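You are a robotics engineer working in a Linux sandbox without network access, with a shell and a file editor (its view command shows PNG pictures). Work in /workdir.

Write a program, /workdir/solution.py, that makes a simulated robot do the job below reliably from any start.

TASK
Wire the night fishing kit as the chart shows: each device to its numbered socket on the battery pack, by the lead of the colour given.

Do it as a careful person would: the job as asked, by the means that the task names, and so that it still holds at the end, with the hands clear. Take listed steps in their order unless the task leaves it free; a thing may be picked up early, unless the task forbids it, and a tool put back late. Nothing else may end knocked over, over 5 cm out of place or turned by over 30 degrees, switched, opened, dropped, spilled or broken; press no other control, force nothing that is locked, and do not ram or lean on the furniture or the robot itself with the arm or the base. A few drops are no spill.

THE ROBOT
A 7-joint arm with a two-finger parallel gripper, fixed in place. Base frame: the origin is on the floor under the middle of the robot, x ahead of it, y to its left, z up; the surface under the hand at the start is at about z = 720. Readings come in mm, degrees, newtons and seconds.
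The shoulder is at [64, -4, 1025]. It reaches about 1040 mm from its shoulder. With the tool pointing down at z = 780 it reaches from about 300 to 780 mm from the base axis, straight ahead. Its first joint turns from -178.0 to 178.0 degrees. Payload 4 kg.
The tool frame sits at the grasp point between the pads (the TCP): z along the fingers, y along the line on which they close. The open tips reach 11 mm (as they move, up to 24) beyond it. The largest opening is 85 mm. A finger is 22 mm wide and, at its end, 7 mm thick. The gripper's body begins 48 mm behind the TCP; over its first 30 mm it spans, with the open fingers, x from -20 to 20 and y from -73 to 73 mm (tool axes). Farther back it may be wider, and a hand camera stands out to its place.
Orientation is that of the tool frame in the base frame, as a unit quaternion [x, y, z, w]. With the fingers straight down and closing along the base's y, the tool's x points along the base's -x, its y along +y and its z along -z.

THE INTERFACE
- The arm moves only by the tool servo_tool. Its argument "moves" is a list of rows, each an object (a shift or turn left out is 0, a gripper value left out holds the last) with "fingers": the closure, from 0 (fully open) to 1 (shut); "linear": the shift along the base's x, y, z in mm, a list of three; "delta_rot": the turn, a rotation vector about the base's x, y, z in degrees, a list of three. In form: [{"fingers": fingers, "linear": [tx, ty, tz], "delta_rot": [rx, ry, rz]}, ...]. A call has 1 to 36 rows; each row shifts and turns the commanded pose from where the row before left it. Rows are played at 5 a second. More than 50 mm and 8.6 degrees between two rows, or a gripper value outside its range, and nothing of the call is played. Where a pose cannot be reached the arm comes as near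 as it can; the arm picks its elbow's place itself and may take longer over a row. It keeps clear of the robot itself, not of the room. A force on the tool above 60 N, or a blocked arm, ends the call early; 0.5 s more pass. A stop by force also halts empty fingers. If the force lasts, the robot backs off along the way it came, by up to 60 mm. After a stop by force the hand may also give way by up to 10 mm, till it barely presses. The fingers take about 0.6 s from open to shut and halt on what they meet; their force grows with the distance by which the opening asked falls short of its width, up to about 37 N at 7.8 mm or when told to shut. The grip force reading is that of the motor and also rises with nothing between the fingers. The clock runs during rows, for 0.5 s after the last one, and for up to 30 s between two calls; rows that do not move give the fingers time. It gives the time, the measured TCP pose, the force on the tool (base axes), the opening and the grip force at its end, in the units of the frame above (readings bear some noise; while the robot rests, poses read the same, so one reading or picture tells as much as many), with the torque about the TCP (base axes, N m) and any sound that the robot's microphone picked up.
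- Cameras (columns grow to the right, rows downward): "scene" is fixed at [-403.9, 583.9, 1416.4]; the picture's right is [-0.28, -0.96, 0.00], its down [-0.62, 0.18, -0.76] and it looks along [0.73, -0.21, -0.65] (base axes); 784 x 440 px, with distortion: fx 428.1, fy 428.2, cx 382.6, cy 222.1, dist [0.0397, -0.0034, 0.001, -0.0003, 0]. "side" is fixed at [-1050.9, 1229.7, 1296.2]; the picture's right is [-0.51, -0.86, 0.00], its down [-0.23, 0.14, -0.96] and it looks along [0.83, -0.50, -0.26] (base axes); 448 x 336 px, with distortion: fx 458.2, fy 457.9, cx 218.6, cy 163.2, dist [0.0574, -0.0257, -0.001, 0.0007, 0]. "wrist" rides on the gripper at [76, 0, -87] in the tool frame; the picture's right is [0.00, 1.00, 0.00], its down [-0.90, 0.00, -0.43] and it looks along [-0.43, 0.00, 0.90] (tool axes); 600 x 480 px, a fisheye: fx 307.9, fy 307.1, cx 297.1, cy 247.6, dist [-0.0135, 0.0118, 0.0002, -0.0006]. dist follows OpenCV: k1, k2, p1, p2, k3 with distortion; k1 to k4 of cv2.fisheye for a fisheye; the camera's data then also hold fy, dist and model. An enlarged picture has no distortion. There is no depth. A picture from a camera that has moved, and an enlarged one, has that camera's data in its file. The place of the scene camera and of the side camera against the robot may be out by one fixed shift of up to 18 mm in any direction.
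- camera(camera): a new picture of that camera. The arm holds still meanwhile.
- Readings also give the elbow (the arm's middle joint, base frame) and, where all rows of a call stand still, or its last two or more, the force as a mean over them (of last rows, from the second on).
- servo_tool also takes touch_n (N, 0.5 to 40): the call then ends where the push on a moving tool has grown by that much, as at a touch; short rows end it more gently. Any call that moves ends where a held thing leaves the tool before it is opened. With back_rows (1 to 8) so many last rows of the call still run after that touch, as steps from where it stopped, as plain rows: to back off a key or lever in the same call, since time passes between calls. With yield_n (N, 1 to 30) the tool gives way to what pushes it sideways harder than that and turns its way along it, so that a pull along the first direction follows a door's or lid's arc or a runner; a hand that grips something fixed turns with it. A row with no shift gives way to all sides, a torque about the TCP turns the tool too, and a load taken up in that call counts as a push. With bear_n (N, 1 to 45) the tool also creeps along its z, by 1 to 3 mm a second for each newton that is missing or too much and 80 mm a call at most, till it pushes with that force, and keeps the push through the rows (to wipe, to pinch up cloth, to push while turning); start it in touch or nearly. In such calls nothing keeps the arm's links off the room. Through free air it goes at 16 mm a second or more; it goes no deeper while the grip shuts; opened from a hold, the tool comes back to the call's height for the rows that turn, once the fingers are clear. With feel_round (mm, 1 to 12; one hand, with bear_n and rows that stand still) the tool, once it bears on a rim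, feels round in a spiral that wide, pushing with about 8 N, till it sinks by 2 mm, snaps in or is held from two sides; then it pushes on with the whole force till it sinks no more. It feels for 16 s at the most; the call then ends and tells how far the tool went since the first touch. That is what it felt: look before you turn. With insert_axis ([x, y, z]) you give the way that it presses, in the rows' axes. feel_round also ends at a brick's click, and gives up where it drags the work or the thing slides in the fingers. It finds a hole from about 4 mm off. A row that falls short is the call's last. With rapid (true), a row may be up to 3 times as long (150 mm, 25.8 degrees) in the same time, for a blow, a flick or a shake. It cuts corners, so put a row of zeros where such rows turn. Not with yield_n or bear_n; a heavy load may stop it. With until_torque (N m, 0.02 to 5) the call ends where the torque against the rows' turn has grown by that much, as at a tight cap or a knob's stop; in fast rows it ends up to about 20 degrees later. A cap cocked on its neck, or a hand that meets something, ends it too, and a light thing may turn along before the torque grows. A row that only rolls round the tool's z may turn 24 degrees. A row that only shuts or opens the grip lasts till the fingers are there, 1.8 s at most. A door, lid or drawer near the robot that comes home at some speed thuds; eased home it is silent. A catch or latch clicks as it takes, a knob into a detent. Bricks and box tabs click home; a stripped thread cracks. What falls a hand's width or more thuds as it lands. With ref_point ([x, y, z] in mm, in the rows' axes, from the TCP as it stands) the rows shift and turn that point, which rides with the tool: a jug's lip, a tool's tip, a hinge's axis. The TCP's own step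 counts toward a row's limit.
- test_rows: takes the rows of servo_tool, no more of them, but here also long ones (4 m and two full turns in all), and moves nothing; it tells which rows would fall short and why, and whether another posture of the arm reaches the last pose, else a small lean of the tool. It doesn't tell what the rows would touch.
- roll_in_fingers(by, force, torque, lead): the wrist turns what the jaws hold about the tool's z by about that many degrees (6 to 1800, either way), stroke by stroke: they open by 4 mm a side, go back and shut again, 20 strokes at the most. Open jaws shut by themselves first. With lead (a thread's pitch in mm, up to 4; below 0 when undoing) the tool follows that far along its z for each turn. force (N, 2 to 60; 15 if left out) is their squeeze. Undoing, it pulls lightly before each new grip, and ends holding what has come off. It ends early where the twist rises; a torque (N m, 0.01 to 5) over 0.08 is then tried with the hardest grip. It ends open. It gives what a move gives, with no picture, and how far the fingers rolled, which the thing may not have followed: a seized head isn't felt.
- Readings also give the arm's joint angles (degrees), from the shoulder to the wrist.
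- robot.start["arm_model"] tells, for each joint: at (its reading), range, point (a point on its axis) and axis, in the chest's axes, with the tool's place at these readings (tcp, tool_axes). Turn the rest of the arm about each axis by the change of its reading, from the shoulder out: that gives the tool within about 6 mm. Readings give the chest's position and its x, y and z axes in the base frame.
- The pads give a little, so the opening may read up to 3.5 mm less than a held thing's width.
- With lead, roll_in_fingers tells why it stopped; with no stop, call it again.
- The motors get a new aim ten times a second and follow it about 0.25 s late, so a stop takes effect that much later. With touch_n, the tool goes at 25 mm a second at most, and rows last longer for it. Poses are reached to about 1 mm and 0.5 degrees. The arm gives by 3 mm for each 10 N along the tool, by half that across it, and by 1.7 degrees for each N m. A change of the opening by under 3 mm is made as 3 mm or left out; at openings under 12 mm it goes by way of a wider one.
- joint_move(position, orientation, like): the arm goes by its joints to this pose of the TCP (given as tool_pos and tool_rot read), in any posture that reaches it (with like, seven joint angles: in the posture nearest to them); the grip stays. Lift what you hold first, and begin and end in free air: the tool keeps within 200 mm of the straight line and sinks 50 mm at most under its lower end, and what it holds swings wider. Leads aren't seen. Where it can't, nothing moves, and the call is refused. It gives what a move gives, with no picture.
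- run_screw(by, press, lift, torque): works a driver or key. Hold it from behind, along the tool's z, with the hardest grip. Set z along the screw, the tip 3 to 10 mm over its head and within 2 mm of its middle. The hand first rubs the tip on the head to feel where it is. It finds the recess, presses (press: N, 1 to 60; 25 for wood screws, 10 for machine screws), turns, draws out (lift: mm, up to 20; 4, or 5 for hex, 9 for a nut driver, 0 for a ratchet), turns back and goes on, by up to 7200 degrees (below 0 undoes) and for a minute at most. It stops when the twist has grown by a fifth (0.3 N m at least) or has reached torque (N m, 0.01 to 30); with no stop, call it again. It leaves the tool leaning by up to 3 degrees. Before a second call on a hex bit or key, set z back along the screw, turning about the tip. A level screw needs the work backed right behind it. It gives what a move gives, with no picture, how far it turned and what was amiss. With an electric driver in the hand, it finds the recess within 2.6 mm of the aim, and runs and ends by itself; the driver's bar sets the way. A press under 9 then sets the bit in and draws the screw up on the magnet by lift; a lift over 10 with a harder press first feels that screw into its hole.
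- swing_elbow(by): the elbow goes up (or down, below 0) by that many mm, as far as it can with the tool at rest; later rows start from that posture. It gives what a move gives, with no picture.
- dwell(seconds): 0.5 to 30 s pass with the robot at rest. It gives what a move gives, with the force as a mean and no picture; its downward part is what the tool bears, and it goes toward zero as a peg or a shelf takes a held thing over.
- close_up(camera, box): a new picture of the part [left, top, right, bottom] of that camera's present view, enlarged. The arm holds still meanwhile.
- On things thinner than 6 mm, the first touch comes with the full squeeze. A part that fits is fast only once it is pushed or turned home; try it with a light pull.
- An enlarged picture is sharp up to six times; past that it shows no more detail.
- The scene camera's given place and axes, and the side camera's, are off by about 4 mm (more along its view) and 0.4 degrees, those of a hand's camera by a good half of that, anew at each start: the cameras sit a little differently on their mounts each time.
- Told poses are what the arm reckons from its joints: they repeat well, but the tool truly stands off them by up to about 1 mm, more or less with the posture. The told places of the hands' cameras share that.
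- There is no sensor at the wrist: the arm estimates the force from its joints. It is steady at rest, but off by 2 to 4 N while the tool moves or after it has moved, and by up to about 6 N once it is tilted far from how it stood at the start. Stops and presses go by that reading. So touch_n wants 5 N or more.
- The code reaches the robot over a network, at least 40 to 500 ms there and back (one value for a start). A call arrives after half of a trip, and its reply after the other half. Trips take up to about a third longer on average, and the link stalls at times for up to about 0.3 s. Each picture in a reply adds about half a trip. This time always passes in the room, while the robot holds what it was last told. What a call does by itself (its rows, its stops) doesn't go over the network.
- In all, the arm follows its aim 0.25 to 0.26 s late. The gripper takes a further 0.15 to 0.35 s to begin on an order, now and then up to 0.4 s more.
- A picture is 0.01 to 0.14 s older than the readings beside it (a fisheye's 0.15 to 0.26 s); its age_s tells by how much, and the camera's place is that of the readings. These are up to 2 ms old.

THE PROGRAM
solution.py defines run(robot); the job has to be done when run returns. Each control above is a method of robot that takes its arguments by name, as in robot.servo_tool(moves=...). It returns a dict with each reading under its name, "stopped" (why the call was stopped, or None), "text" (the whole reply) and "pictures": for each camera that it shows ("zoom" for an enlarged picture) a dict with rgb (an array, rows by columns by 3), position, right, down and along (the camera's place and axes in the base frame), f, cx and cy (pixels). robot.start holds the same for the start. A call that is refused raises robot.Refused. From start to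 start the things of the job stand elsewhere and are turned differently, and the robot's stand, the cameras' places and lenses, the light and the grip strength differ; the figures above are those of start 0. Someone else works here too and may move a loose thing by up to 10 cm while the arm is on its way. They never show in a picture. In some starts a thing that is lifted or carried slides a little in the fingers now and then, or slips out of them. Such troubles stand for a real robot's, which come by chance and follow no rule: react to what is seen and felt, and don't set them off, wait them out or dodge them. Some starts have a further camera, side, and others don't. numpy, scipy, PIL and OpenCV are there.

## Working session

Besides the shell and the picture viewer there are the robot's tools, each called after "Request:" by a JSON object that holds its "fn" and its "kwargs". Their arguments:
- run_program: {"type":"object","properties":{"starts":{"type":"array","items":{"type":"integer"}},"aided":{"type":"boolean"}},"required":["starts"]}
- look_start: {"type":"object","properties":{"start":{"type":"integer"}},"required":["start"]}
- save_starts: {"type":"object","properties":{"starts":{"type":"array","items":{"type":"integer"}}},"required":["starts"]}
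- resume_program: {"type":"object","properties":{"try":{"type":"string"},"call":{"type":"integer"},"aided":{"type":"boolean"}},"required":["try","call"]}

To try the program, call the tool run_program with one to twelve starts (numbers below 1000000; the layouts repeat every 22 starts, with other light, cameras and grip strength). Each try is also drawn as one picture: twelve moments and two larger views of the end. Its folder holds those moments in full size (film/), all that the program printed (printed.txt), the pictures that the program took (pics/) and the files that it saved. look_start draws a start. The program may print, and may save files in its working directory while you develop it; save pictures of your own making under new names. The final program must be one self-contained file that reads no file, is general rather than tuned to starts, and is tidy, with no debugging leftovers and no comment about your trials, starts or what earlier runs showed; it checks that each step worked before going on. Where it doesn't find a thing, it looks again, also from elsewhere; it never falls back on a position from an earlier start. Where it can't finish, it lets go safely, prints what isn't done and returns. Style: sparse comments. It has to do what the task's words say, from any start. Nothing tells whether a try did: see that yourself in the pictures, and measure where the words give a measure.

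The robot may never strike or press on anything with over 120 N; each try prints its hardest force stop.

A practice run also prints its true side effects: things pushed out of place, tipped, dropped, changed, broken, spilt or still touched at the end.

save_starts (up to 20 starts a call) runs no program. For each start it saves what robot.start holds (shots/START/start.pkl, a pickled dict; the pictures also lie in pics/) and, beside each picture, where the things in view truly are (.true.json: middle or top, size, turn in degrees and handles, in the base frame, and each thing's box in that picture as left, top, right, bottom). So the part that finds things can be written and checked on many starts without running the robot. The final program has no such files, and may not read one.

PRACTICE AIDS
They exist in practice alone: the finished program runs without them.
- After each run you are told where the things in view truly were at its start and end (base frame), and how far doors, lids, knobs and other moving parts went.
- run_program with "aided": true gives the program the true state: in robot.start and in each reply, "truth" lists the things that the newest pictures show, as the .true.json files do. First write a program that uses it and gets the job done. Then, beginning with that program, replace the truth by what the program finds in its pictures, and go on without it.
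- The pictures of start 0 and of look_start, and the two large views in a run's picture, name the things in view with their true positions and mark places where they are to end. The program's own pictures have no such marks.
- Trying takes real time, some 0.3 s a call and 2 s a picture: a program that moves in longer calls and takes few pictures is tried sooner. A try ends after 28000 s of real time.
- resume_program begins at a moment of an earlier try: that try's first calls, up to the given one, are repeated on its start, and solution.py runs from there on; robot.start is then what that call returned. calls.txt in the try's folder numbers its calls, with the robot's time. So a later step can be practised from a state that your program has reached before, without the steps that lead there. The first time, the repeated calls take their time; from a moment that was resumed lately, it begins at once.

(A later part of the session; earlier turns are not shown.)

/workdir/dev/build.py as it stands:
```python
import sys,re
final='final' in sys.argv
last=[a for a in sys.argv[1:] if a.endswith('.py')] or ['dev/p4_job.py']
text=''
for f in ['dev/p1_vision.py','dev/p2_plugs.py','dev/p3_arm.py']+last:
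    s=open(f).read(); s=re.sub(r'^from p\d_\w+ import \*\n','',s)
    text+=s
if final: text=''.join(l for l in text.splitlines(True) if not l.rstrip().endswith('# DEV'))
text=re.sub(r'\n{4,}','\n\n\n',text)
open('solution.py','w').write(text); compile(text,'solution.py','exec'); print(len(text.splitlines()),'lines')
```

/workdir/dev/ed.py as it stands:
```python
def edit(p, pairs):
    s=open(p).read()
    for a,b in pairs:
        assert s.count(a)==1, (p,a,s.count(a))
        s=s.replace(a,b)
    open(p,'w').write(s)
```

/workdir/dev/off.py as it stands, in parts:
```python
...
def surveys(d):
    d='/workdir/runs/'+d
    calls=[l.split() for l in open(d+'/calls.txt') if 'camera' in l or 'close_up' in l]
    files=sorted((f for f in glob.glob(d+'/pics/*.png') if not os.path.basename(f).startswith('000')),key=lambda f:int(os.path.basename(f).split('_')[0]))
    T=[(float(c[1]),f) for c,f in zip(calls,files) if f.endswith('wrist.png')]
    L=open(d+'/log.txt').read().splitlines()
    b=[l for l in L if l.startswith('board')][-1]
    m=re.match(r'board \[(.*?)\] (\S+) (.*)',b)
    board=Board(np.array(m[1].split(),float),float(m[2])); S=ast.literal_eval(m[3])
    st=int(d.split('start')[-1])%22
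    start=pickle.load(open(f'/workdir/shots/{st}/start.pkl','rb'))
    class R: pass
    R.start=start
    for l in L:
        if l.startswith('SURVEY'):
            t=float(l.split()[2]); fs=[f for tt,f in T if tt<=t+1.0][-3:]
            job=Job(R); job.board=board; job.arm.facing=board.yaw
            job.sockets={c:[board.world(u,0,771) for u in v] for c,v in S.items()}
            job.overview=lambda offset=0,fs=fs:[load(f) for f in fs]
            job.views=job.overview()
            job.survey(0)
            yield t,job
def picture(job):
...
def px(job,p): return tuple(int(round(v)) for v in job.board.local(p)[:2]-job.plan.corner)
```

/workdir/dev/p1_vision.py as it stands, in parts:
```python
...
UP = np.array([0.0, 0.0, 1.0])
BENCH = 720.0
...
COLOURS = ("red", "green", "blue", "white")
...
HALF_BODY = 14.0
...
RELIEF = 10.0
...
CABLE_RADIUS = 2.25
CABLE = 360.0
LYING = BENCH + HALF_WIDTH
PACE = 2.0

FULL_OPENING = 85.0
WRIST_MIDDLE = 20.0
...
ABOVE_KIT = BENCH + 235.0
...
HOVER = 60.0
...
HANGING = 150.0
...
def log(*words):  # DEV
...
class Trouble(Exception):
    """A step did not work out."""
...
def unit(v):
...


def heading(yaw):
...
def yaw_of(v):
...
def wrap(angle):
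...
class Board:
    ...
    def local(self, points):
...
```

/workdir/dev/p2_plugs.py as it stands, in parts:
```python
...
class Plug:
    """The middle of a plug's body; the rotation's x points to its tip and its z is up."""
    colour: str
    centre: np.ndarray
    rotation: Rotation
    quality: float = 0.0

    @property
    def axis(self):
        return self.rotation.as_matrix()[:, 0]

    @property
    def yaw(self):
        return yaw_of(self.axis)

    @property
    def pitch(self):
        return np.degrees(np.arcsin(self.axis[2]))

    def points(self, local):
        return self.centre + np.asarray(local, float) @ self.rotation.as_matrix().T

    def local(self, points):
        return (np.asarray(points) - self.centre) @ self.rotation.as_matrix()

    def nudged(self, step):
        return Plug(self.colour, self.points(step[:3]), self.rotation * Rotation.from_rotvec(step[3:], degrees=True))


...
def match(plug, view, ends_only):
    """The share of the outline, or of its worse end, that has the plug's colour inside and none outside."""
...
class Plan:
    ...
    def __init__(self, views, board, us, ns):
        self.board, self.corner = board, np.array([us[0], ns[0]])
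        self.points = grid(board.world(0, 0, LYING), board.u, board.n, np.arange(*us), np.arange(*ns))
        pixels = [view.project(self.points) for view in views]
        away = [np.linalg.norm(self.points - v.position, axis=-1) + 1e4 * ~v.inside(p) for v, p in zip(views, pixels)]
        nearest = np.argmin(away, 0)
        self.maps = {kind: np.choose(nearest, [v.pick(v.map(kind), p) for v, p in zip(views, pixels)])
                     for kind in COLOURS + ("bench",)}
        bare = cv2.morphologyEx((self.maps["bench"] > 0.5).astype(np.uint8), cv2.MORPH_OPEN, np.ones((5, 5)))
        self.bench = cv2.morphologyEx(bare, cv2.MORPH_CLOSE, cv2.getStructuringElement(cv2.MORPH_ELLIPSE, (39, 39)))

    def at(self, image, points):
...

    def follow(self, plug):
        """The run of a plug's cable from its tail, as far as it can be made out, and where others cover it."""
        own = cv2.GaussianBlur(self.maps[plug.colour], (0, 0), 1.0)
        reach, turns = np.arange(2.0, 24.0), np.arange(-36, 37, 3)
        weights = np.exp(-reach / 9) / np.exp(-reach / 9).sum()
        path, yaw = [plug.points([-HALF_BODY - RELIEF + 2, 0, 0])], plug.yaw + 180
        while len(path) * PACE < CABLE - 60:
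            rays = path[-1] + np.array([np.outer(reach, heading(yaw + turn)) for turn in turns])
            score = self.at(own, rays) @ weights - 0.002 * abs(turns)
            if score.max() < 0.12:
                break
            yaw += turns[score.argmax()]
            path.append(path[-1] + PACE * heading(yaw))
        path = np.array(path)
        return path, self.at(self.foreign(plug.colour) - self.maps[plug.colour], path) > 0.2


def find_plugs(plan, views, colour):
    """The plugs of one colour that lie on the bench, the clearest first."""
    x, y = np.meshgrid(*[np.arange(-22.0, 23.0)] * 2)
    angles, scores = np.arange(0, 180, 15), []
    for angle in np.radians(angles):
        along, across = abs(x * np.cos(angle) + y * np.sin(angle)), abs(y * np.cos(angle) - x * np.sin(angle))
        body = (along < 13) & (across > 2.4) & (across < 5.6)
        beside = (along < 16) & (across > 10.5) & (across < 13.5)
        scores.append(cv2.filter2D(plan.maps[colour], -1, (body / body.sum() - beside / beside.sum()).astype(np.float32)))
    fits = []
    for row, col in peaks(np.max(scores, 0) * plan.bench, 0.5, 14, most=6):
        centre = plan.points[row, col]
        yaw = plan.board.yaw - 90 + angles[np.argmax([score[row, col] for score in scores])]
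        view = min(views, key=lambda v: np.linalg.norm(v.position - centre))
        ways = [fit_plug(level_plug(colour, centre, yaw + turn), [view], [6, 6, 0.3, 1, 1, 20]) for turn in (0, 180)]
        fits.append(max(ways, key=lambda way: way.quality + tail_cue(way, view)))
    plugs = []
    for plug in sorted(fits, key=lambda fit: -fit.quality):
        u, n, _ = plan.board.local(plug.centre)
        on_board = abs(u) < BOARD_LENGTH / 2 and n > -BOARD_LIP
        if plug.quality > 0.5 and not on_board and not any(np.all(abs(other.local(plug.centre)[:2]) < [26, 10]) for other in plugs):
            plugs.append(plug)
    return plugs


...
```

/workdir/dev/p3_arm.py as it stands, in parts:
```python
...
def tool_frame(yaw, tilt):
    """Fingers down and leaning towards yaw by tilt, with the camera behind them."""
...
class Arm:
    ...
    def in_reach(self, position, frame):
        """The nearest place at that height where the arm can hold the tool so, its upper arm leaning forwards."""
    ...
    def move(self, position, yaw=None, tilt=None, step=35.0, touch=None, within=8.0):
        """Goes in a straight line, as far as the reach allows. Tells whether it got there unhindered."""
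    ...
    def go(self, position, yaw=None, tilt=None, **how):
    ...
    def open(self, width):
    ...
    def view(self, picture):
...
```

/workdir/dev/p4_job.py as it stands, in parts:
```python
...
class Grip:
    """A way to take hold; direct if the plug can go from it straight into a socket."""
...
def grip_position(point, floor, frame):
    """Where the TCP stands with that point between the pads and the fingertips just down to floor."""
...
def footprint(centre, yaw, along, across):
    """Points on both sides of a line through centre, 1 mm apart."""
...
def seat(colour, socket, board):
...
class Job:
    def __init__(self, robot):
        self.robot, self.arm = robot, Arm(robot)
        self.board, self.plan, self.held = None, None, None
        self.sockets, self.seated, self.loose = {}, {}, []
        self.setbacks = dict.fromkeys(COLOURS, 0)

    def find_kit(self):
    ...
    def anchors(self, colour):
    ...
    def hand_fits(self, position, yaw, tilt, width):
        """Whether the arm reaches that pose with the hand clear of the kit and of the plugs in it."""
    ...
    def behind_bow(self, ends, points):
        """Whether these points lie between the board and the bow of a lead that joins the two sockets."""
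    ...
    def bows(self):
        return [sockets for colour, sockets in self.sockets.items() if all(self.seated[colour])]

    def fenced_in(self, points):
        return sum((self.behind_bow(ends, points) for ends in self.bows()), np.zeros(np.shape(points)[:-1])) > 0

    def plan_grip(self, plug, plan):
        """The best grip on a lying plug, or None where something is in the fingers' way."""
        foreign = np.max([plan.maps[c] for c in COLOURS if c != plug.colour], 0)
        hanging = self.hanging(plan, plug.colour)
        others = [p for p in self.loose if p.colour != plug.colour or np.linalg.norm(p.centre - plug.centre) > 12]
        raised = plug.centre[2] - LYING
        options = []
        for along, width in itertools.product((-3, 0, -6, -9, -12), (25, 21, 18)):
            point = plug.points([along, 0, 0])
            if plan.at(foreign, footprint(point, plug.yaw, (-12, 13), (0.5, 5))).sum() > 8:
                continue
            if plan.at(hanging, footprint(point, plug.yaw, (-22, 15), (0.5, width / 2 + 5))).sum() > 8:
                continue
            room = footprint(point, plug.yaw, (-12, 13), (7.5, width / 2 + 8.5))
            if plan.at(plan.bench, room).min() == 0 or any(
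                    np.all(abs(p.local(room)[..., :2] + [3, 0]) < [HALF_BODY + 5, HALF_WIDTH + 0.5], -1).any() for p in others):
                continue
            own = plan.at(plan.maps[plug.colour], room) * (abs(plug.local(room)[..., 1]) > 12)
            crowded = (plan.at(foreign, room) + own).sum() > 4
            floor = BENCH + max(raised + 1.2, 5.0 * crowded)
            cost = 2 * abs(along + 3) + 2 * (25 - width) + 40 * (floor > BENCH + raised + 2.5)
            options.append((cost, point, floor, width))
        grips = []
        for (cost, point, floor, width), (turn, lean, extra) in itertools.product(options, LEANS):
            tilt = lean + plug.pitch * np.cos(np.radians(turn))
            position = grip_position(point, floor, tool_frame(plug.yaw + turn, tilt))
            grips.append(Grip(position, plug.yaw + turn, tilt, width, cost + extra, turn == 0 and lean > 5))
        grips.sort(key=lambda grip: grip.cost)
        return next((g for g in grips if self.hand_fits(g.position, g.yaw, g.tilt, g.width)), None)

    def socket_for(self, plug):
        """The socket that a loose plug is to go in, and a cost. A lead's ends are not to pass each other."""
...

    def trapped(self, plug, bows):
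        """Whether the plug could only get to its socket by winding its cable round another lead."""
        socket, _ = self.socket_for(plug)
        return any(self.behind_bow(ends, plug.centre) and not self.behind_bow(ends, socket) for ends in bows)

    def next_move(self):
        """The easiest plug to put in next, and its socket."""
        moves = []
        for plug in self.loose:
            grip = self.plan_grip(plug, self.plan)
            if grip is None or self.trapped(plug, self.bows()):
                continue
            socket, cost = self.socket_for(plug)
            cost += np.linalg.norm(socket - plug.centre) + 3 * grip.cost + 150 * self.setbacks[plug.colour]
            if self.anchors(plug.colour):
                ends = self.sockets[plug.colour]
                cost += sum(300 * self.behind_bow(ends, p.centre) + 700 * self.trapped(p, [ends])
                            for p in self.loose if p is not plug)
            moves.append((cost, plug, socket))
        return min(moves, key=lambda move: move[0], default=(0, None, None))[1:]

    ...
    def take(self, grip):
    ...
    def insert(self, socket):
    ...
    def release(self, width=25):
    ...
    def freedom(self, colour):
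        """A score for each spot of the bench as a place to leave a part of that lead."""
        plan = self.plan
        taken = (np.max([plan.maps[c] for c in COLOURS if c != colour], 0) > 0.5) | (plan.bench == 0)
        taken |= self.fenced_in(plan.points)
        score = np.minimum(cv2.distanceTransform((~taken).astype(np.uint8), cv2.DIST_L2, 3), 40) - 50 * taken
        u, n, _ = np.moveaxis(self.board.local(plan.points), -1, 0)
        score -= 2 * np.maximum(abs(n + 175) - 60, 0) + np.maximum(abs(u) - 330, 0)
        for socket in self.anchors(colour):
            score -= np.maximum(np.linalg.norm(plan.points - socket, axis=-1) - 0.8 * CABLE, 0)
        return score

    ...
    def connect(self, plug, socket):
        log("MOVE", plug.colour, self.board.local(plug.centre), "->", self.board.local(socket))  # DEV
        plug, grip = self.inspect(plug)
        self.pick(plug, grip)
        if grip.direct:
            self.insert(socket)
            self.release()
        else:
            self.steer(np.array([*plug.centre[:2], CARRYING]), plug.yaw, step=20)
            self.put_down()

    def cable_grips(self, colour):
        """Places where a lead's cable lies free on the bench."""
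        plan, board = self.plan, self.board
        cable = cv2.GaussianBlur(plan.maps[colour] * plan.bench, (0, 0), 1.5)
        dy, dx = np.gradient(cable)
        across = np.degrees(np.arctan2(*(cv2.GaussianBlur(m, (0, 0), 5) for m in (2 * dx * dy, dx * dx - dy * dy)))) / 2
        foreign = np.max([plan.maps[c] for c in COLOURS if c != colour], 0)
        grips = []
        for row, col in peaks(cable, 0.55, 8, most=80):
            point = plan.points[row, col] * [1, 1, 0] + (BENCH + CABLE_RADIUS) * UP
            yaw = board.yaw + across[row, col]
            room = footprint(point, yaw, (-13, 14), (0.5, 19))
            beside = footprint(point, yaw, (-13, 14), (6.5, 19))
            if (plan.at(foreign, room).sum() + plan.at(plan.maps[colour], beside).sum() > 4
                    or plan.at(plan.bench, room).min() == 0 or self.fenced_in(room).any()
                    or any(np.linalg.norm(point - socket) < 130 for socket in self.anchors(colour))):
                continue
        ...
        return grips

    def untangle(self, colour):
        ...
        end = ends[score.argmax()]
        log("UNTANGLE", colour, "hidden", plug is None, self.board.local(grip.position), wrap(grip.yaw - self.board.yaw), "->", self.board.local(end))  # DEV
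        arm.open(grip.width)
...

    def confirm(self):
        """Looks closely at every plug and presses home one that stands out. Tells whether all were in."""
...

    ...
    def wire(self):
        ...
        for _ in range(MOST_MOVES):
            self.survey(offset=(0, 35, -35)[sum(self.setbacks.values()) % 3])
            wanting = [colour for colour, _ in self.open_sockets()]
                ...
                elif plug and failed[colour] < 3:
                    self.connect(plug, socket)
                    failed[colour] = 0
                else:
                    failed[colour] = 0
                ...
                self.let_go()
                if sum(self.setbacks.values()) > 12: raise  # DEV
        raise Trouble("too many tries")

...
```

View /workdir/v/m.png

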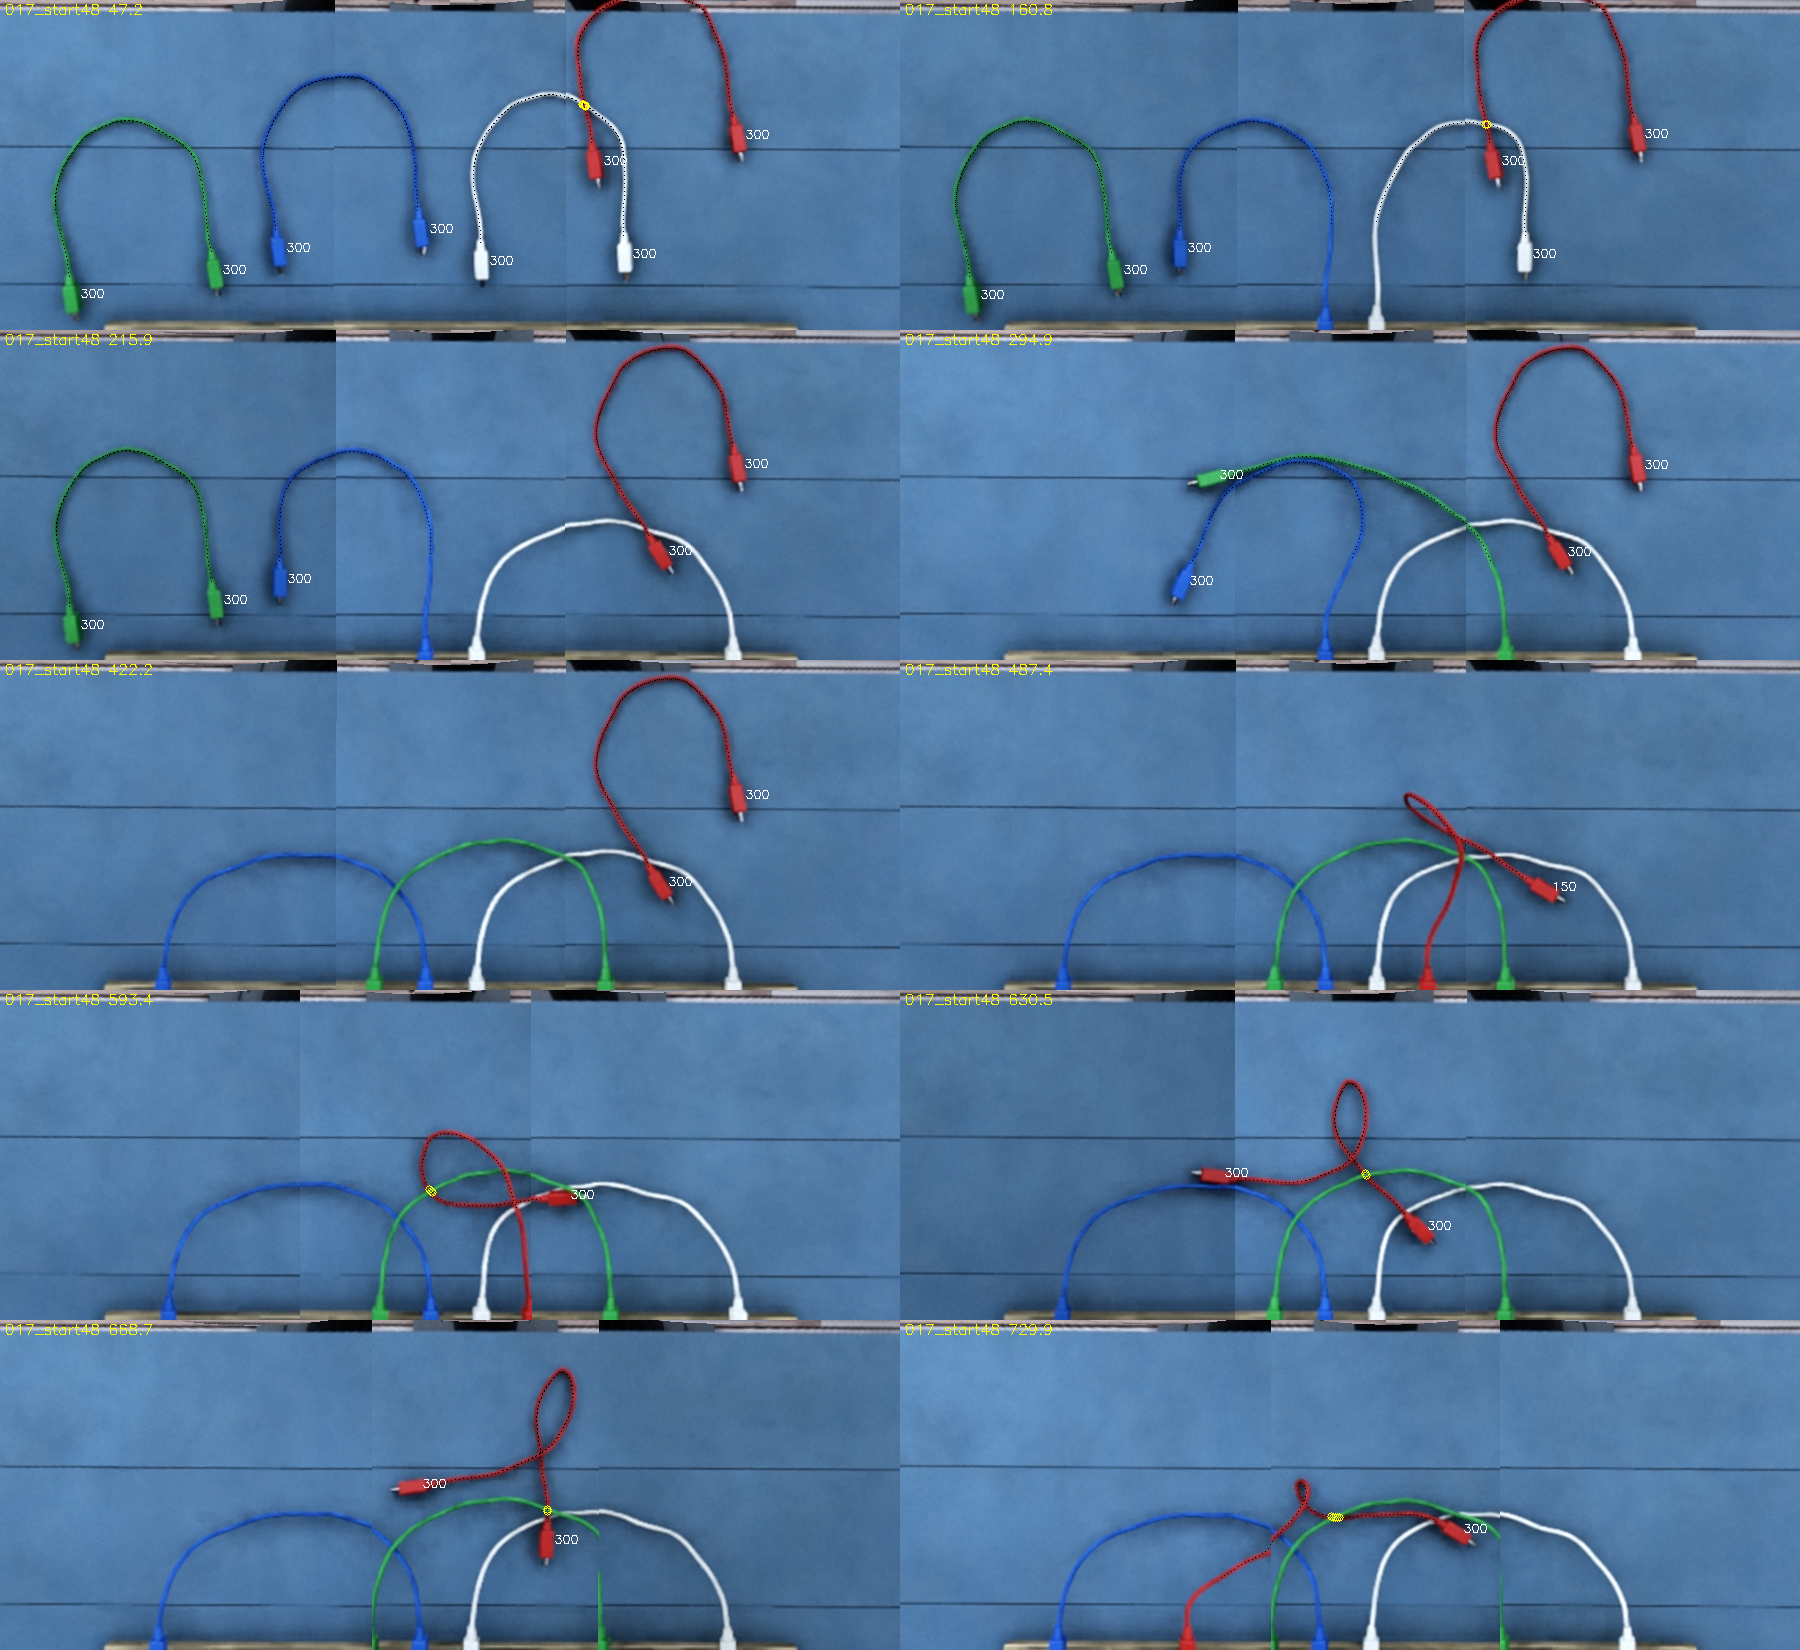

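```bash
cd /workdir; cat > /tmp/e2.py <<'EOF'
import sys,re; sys.path.insert(0,'dev')
from ed import edit
s=open('dev/p2_plugs.py').read()
a=s.index('    def follow(self, plug):'); b=s.index('def find_plugs')
s=s[:a]+'''    def follow(self, plug):
        """The run of a plug's cable from its tail, as far as it can be made out."""
        own = cv2.GaussianBlur(self.maps[plug.colour], (0, 0), 1.0)
        reach, turns = np.arange(2.0, 24.0), np.arange(-36, 37, 3)
        weights = np.exp(-reach / 9) / np.exp(-reach / 9).sum()
        tail = plug.points([-HALF_BODY - RELIEF + 2, 0, 0])
        eye = min(self.eyes, key=lambda eye: np.linalg.norm(eye - tail))
        run, yaw = [eye + (tail - eye) * (LYING - eye[2]) / (tail[2] - eye[2])], plug.yaw + 180
        while len(run) * PACE < CABLE - 30:
            rays = run[-1] + np.array([np.outer(reach, heading(yaw + turn)) for turn in turns])
            score = self.at(own, rays) @ weights - 0.002 * abs(turns)
            if score.max() < 0.12:
                break
            yaw += turns[score.argmax()]
            run.append(run[-1] + PACE * heading(yaw))
        return np.array(run)

    def covered(self, plug, other):
        """For each point of a plug's cable, whether the other lead lies over it."""
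        return self.at(self.maps[other] - self.maps[plug.colour], plug.run) > 0.2


'''+s[b:]
open('dev/p2_plugs.py','w').write(s)
edit('dev/p2_plugs.py',[("    quality: float = 0.0\n","    quality: float = 0.0\n    run: np.ndarray = None\n"),
("""        self.board, self.corner = board, np.array([us[0], ns[0]])
""","""        self.board, self.corner = board, np.array([us[0], ns[0]])
        self.eyes = [view.position for view in views]
"""),
("""            plugs.append(plug)
""","""            plug.run = plan.follow(plug)
            plugs.append(plug)
"""),
('''    """The middle of a plug's body; the rotation's x points to its tip and its z is up."""''',
 '''    """The middle of a plug's body; the rotation's x points to its tip and its z is up. Run is its cable's course."""''')])
s=open('dev/p4_job.py').read()
a=s.index('    def cable_grips(self'); b=s.index('    def confirm(self')
s=s[:a]+'''    def stuck_end(self, colour):
        """The run of a lead's cable from the end that is to be freed, and how far each point is from that end."""
        plugs = [p for p in self.loose if p.colour == colour]
        if len(plugs) == self.seated[colour].count(False):
            run = plugs[self.pulls[colour] % len(plugs)].run
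            return run, PACE * np.arange(len(run))
        known = plugs + [seat(colour, socket, self.board) for socket in self.anchors(colour)]
        if not known:
            raise Trouble(f"the {colour} lead is not to be seen")
        run = self.plan.follow(known[0])
        return run[::-1], CABLE - PACE * np.arange(len(run))[::-1]

    def cable_grip(self, colour, run, i):
        """A grip on that point of a cable's run, or None where something is in the fingers' way."""
        plan, point = self.plan, run[i] + (BENCH + CABLE_RADIUS - LYING) * UP
        yaw = self.board.yaw + wrap(2 * (yaw_of(run[i + 4] - run[i - 4]) - self.board.yaw - WRIST_MIDDLE)) / 2 + WRIST_MIDDLE
        room, beside = (footprint(point, yaw, (-13, 14), (inner, 19)) for inner in (0.5, 6.5))
        clutter = plan.at(plan.foreign(colour), room).sum() + plan.at(plan.maps[colour], beside).sum()
        position = grip_position(point, BENCH + 0.6, tool_frame(yaw, 0))
        if clutter < 4 and plan.at(plan.bench, room).min() > 0 and self.hand_fits(position, yaw, 0, 22):
            return Grip(position, yaw, 0, 22, 0)
        return None

    def plan_pull(self, colour):
        """A grip on a lead's cable, and where to take it so that the plug trails out into the open."""
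        run, lengths = self.stuck_end(colour)
        freedom, pulls = self.freedom(colour).astype(np.float32), []
        shifts = np.array([far * heading(yaw) for far in range(30, 190, 20) for yaw in range(0, 360, 10)])
        foreign = self.plan.at(self.plan.foreign(colour) - self.plan.maps[colour], run) > 0.2
        for i in range(8, len(run) - 4, 5):
            grip = self.cable_grip(colour, run, i)
            if grip is None or (self.anchors(colour) and lengths[i] > CABLE - HANGING):
                continue
            ends = run[i] + shifts
            allowed = self.plan.at(self.plan.bench, ends + 15 * unit(shifts)) > 0
            for socket in self.anchors(colour):
                tail = socket - (2 * HALF_BODY + RELIEF) * self.board.n
                allowed &= np.linalg.norm(ends - tail, axis=-1) < CABLE - lengths[i] - 35
            frame, rise = tool_frame(grip.yaw, 0), grip.position - run[i]
            allowed &= [np.allclose(self.arm.in_reach(end + rise, frame), end + rise) for end in ends]
            tow = np.minimum(np.linalg.norm(run[0] - ends, axis=-1, keepdims=True), PACE * i)
            score = self.plan.at(freedom, ends + unit(run[0] - ends) * tow) + 0.3 * self.plan.at(freedom, ends)
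            score -= 0.08 * np.linalg.norm(shifts, axis=-1) + 0.1 * lengths[i] + 100 * foreign[i:i + 30].any()
            if allowed.any():
                best = np.flatnonzero(allowed)[score[allowed].argmax()]
                pulls.append((score[best], grip, ends[best] + rise))
        if not pulls:
            raise Trouble(f"the {colour} lead cannot be got hold of")
        return max(pulls, key=lambda pull: pull[0])[1:]

    def untangle(self, colour):
        """Draws a plug that is hidden, hemmed in or trapped out into the open by its cable."""
        arm = self.arm
        self.pulls[colour] += 1
        grip, end = self.plan_pull(colour)
        log("UNTANGLE", colour, self.board.local(grip.position), wrap(grip.yaw - self.board.yaw), "->", self.board.local(end))  # DEV
        arm.open(grip.width)
        arm.go(np.array([*grip.position[:2], ABOVE_KIT]), grip.yaw, grip.tilt)
        arm.go(grip.position + HOVER * UP)
        self.take(grip)
        log("  shut", arm.width)  # DEV
        if not 0.8 < arm.width < 2 * CABLE_RADIUS + 2:
            raise Trouble("the fingers missed the cable")
        if arm.move(grip.position + 10 * UP, step=8, touch=10):
            arm.move(end + 10 * UP, step=15, touch=10)
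        arm.move(np.array([*arm.position[:2], end[2] + 4]), step=6, touch=7)
        self.release()

'''+s[b:]
open('dev/p4_job.py','w').write(s)
edit('dev/p4_job.py',[
("""        self.setbacks = dict.fromkeys(COLOURS, 0)
""","""        self.setbacks, self.pulls = dict.fromkeys(COLOURS, 0), dict.fromkeys(COLOURS, 0)
"""),
("""        return [sockets for colour, sockets in self.sockets.items() if all(self.seated[colour])]
""","""        return {colour: sockets for colour, sockets in self.sockets.items() if all(self.seated[colour])}
"""),
("for ends in self.bows()), np.zeros","for ends in self.bows().values()), np.zeros"),
("""        foreign = np.max([plan.maps[c] for c in COLOURS if c != plug.colour], 0)
        hanging = self.hanging(plan, plug.colour)
""","""        foreign, hanging = plan.foreign(plug.colour), self.hanging(plan, plug.colour)
"""),
('''    def trapped(self, plug, bows):
        """Whether the plug could only get to its socket by winding its cable round another lead."""
        socket, _ = self.socket_for(plug)
        return any(self.behind_bow(ends, plug.centre) and not self.behind_bow(ends, socket) for ends in bows)
''','''    def cut_off(self, plug, ends):
        """Whether the bow of a lead between these ends parts the plug from its socket."""
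        return self.behind_bow(ends, plug.centre) and not self.behind_bow(ends, self.socket_for(plug)[0])

    def trapped(self, plug):
        """Whether the plug could only get to its socket by winding its cable round another lead."""
        return any(self.cut_off(plug, ends) and self.plan.covered(plug, colour)[:int(HANGING / PACE * 1.4)].any()
                   for colour, ends in self.bows().items())
'''),
("""            if grip is None or self.trapped(plug, self.bows()):
                continue
            socket, cost = self.socket_for(plug)
            cost += np.linalg.norm(socket - plug.centre) + 3 * grip.cost + 150 * self.setbacks[plug.colour]
""","""            if grip is None or (self.trapped(plug) and self.pulls[plug.colour] % 4 < 3):
                continue
            socket, cost = self.socket_for(plug)
            cost += np.linalg.norm(socket - plug.centre) + 3 * grip.cost + 150 * self.setbacks[plug.colour]
            cost += sum(150 * self.plan.covered(plug, other)[:FIRST_STRETCH].any() for other in COLOURS)
"""),
("700 * self.trapped(p, [ends])","700 * self.cut_off(p, ends)"),
("[:int(HANGING / PACE * 1.4)]","[:FIRST_STRETCH]"),
("""        taken = (np.max([plan.maps[c] for c in COLOURS if c != colour], 0) > 0.5) | (plan.bench == 0)
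        taken |= self.fenced_in(plan.points)
        score = np.minimum(cv2.distanceTransform((~taken).astype(np.uint8), cv2.DIST_L2, 3), 40) - 50 * taken
""","""        taken = (plan.foreign(colour) > 0.5) | (plan.bench == 0) | self.fenced_in(plan.points)
        clearance, depth = (cv2.distanceTransform(mask.astype(np.uint8), cv2.DIST_L2, 3) for mask in (~taken, taken))
        score = np.minimum(clearance, 40) - depth
"""),
("(0, 35, -35)[sum(self.setbacks.values()) % 3]","(0, 35, -35, 70, -70)[sum(self.setbacks.values()) % 5]"),
])
edit('dev/p1_vision.py',[("PACE = 2.0\n","PACE = 2.0\nFIRST_STRETCH = 100\n")])
EOF
python3 /tmp/e2.py
cat > dev/t16.py <<'EOF'
from off import *
import time
out=[]
for d in sys.argv[1].split(','):
  L=open('/workdir/runs/'+d+'/log.txt').read().splitlines()
  L=[l for l in L if re.match('SURVEY|MOVE|UNTANGLE|TROUBLE',l)]
  unt={float(a.split()[2]):b.split()[1] for a,b in zip(L,L[1:]) if a.startswith('SURVEY') and b.startswith('UNTANGLE')}
  if not unt: continue
  for t,job in surveys(d):
    if t not in unt: continue
    im=picture(job); colour=unt[t]
    for p in job.loose:
        for c in COLOURS:
            for q in p.run[job.plan.covered(p,c)]: cv2.circle(im,px(job,q),4,(0,255,255),1)
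        cv2.putText(im,'T'*bool(job.trapped(p))+'H'*(job.plan_grip(p,job.plan) is None),px(job,p.centre+8*job.board.u),0,.5,(255,255,255),1)
    job.pulls[colour]=1; t0=time.time()
    try:
        g,e=job.plan_pull(colour); cv2.arrowedLine(im,px(job,g.position),px(job,e),(255,0,255),2)
        cv2.line(im,px(job,g.position-14*heading(g.yaw+90)),px(job,g.position+14*heading(g.yaw+90)),(0,0,0),2)
    except Trouble as e: print(d,t,e)
    m=job.next_move()[0]
    im=np.ascontiguousarray(im[70:,270:970]); cv2.putText(im,f'{d} {t} {colour} move:{m and m.colour} {time.time()-t0:.1f}s',(4,14),0,.5,(0,255,255),1); out.append(im)
out=out[:15]
while len(out)%3: out.append(out[0]*0)
cv2.imwrite('/workdir/v/m.png',np.vstack([np.hstack(out[i:i+3]) for i in range(0,len(out),3)]))
EOF
cd dev && python3 t16.py 017_start48,017_start27,017_start38,017_start57,016_start26,016_start35
```

```text
017_start27 571.9 the white lead cannot be got hold of
016_start26 1266.8 the red lead cannot be got hold of
```

View /workdir/v/m.png

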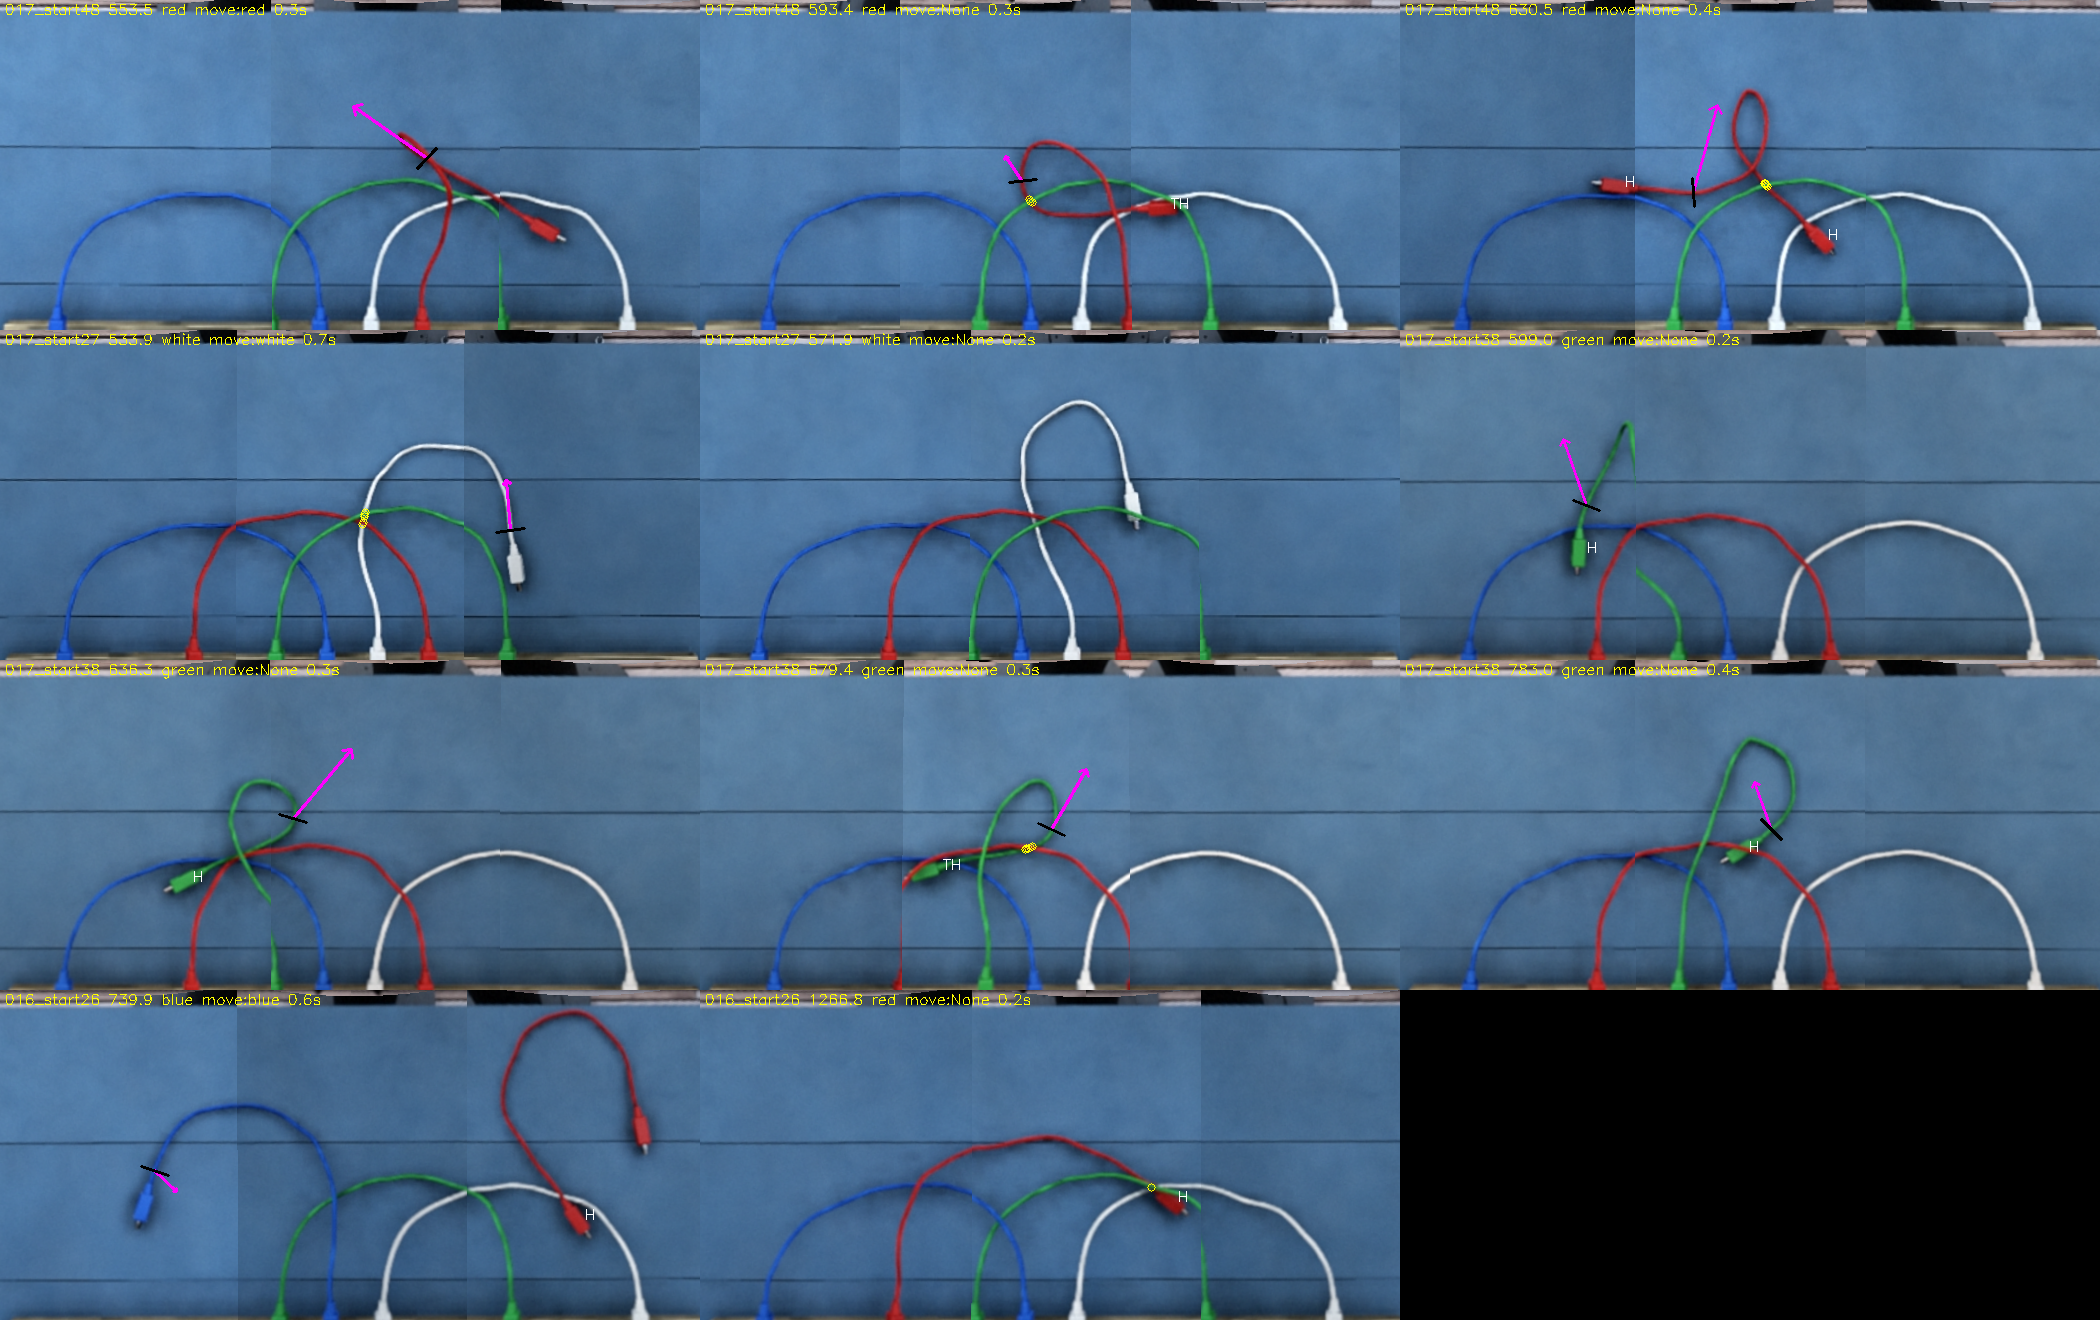

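```bash
cd /workdir/dev; cat > t17.py <<'EOF'
from off import *
out=[]
for d,tt,colour in (('017_start27',571.9,'white'),('016_start26',1266.8,'red')):
  for t,job in surveys(d):
    if t!=tt: continue
    im=picture(job)
    m=np.repeat((job.plan.maps[colour]*255).astype(np.uint8)[...,None],3,-1)
    run,l=job.stuck_end(colour); print(l[[0,-1]])
    for q in run: cv2.circle(m,px(job,q),0,(255,0,255),-1)
    out.append(cv2.resize(np.hstack([im[120:,420:850],m[120:,420:850]]),None,fx=2,fy=2))
cv2.imwrite('/workdir/v/m.png',np.vstack(out))
EOF
python3 t17.py
```

```text
[0. 0.]
[0. 0.]
```

View /workdir/v/m.png

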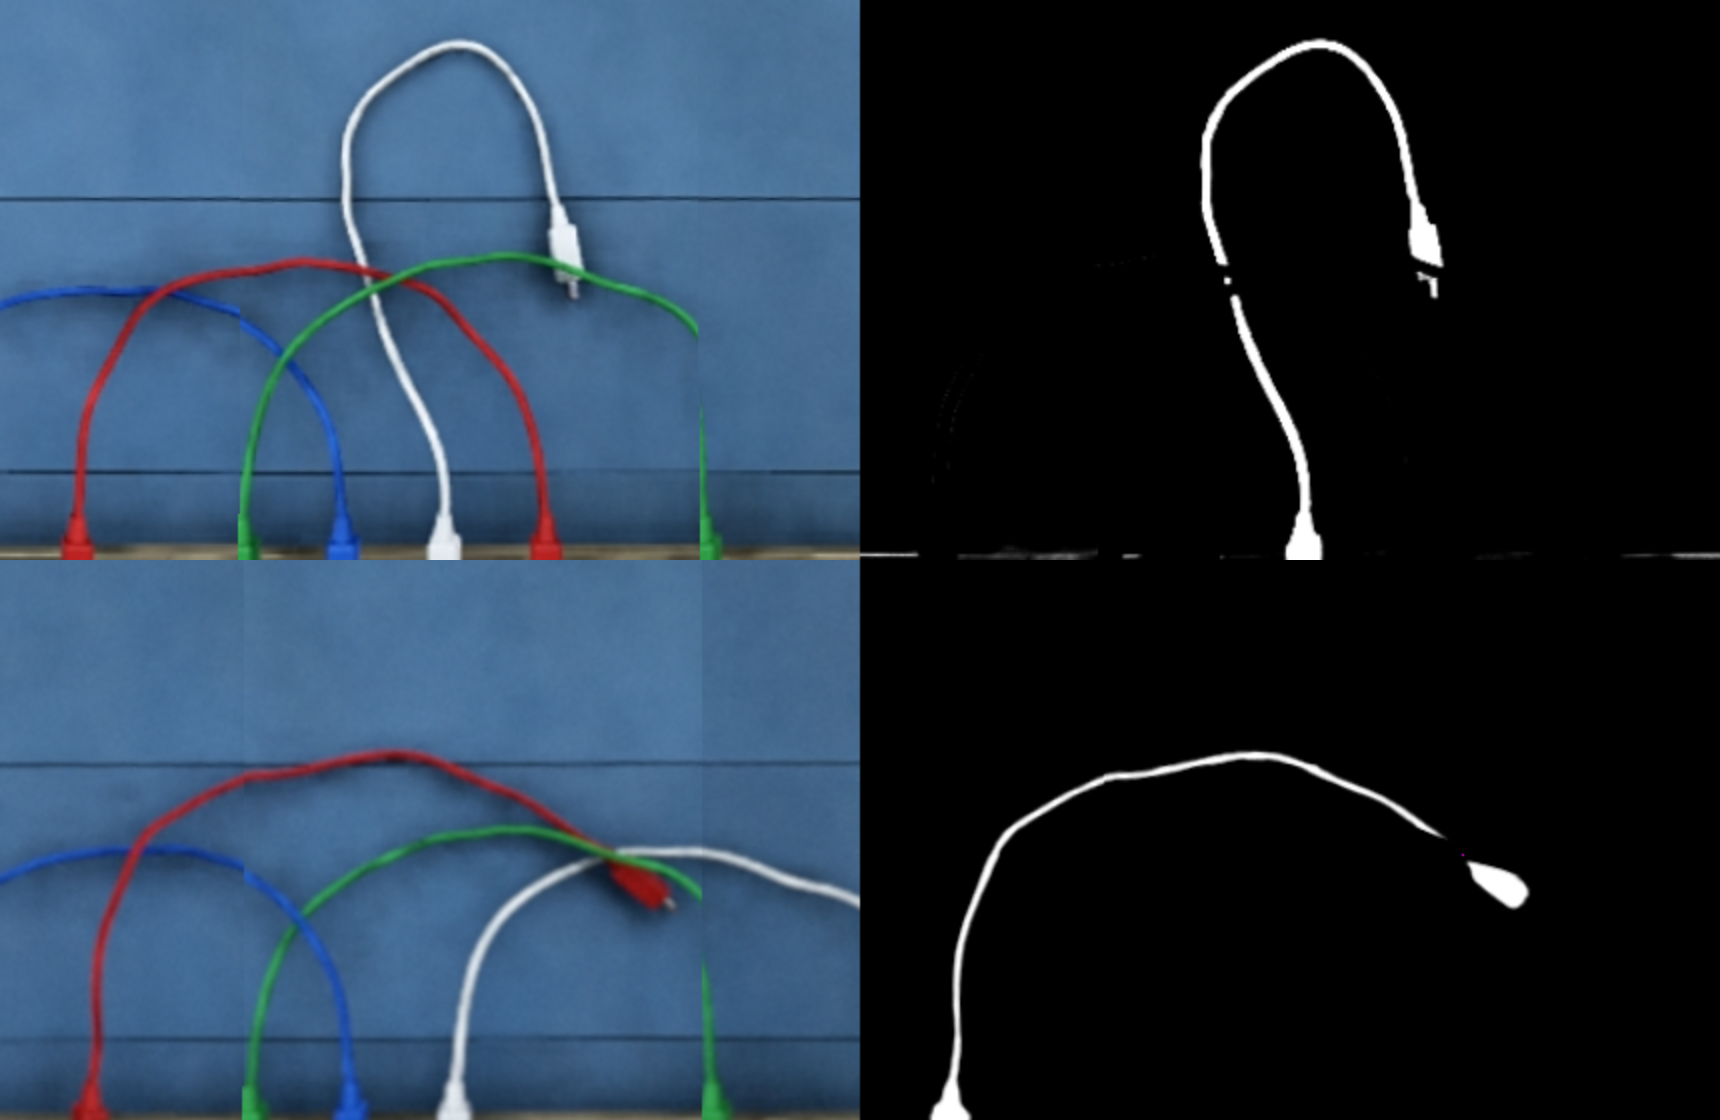

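```bash
cd /workdir/dev; grep "SURVEY t 571.9" ../runs/017_start27/log.txt; cat > /tmp/e3.py <<'EOF'
import sys,re; sys.path.insert(0,'.')
from ed import edit
edit('p2_plugs.py',[("""            if score.max() < 0.12:
                break
            yaw += turns[score.argmax()]
""","""            if score.max() > 0.12:
                yaw += turns[score.argmax()]
            elif self.at(cover, run[-1][None]) < 0.3:
                break
"""),("""        reach, turns = np.arange(2.0, 24.0)""","""        cover = cv2.dilate(self.foreign(plug.colour), np.ones((7, 7)))
        reach, turns = np.arange(2.0, 24.0)""")])
EOF
python3 /tmp/e3.py; cat > t18.py <<'EOF'
from off import *
for d in sys.argv[1:]:
  for t,job in surveys(d):
    for p in job.loose:
        if len(p.run)<150: print(d,t,p.colour,job.board.local(p.centre).round(),round(p.quality,2),len(p.run)*PACE)
EOF
python3 t18.py 017_start27 017_start38 017_start57 016_start26 016_start35 017_start48
```

```text
SURVEY t 571.9 {'g': 'XX', 'b': 'XX', 'w': 'X-', 'r': 'XX'} ['w(562,-287,93,q0.68)']
017_start27 571.9 white [ 560. -288.  727.] 0.68 2.0
017_start38 599.0 green [-172. -108.  727.] 0.99 164.0
016_start26 473.1 green [-127. -179.  727.] 1.0 278.0
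016_start35 595.6 red [ 148. -143.  726.] 1.0 292.0
016_start35 664.1 red [ 148. -142.  727.] 1.0 298.0
016_start35 770.6 red [ 148. -140.  726.] 0.96 254.0
016_start35 843.7 red [ 148. -141.  726.] 0.95 252.0
017_start48 487.4 red [ 194. -100.  726.] 1.0 150.0
017_start48 496.7 red [ 194. -101.  726.] 1.0 154.0
017_start48 505.9 red [ 194. -100.  726.] 1.0 164.0
017_start48 524.6 red [ 194. -101.  726.] 1.0 162.0
017_start48 533.9 red [ 195. -101.  726.] 1.0 160.0
017_start48 543.5 red [ 194. -101.  726.] 1.0 150.0
017_start48 553.5 red [ 194. -101.  726.] 1.0 154.0
017_start48 748.9 red [ 105. -118.  727.] 1.0 274.0
```

```bash
cd /workdir; cat > /tmp/e4.py <<'EOF'
import sys,re; sys.path.insert(0,'dev')
from ed import edit
edit('dev/p2_plugs.py',[("""            plug.run = plan.follow(plug)
            plugs.append(plug)
    return plugs
""","""            plug.run = plan.follow(plug)
            plugs.append(plug)
    return [plug for plug in plugs if len(plug.run) * PACE > 24]
""")])
edit('dev/p4_job.py',[
("""        if len(plugs) == self.seated[colour].count(False):
            run = plugs""","""        if len(plugs) == self.seated[colour].count(False) and self.pulls[colour] % 3:
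            run = plugs"""),
("known = plugs + [seat(colour, socket, self.board) for socket in self.anchors(colour)]","known = [seat(colour, socket, self.board) for socket in self.anchors(colour)] + plugs"),
("self.pulls[plug.colour] % 4 < 3","self.pulls[plug.colour] < 3"),
("""                    self.connect(plug, socket)
                    failed[colour] = 0
""","""                    self.connect(plug, socket)
                    failed[colour] = 0
"""),
("""            self.insert(socket)
            self.release()
""","""            self.insert(socket)
            self.release()
            self.pulls[plug.colour] = 0
"""),
("if sum(self.setbacks.values()) > 12: raise  # DEV","if sum(self.setbacks.values()) > 20: raise  # DEV"),
])
EOF
python3 /tmp/e4.py; python3 dev/build.py; cd dev; python3 t16.py 017_start27,016_start26
```

```text
1352 lines
```

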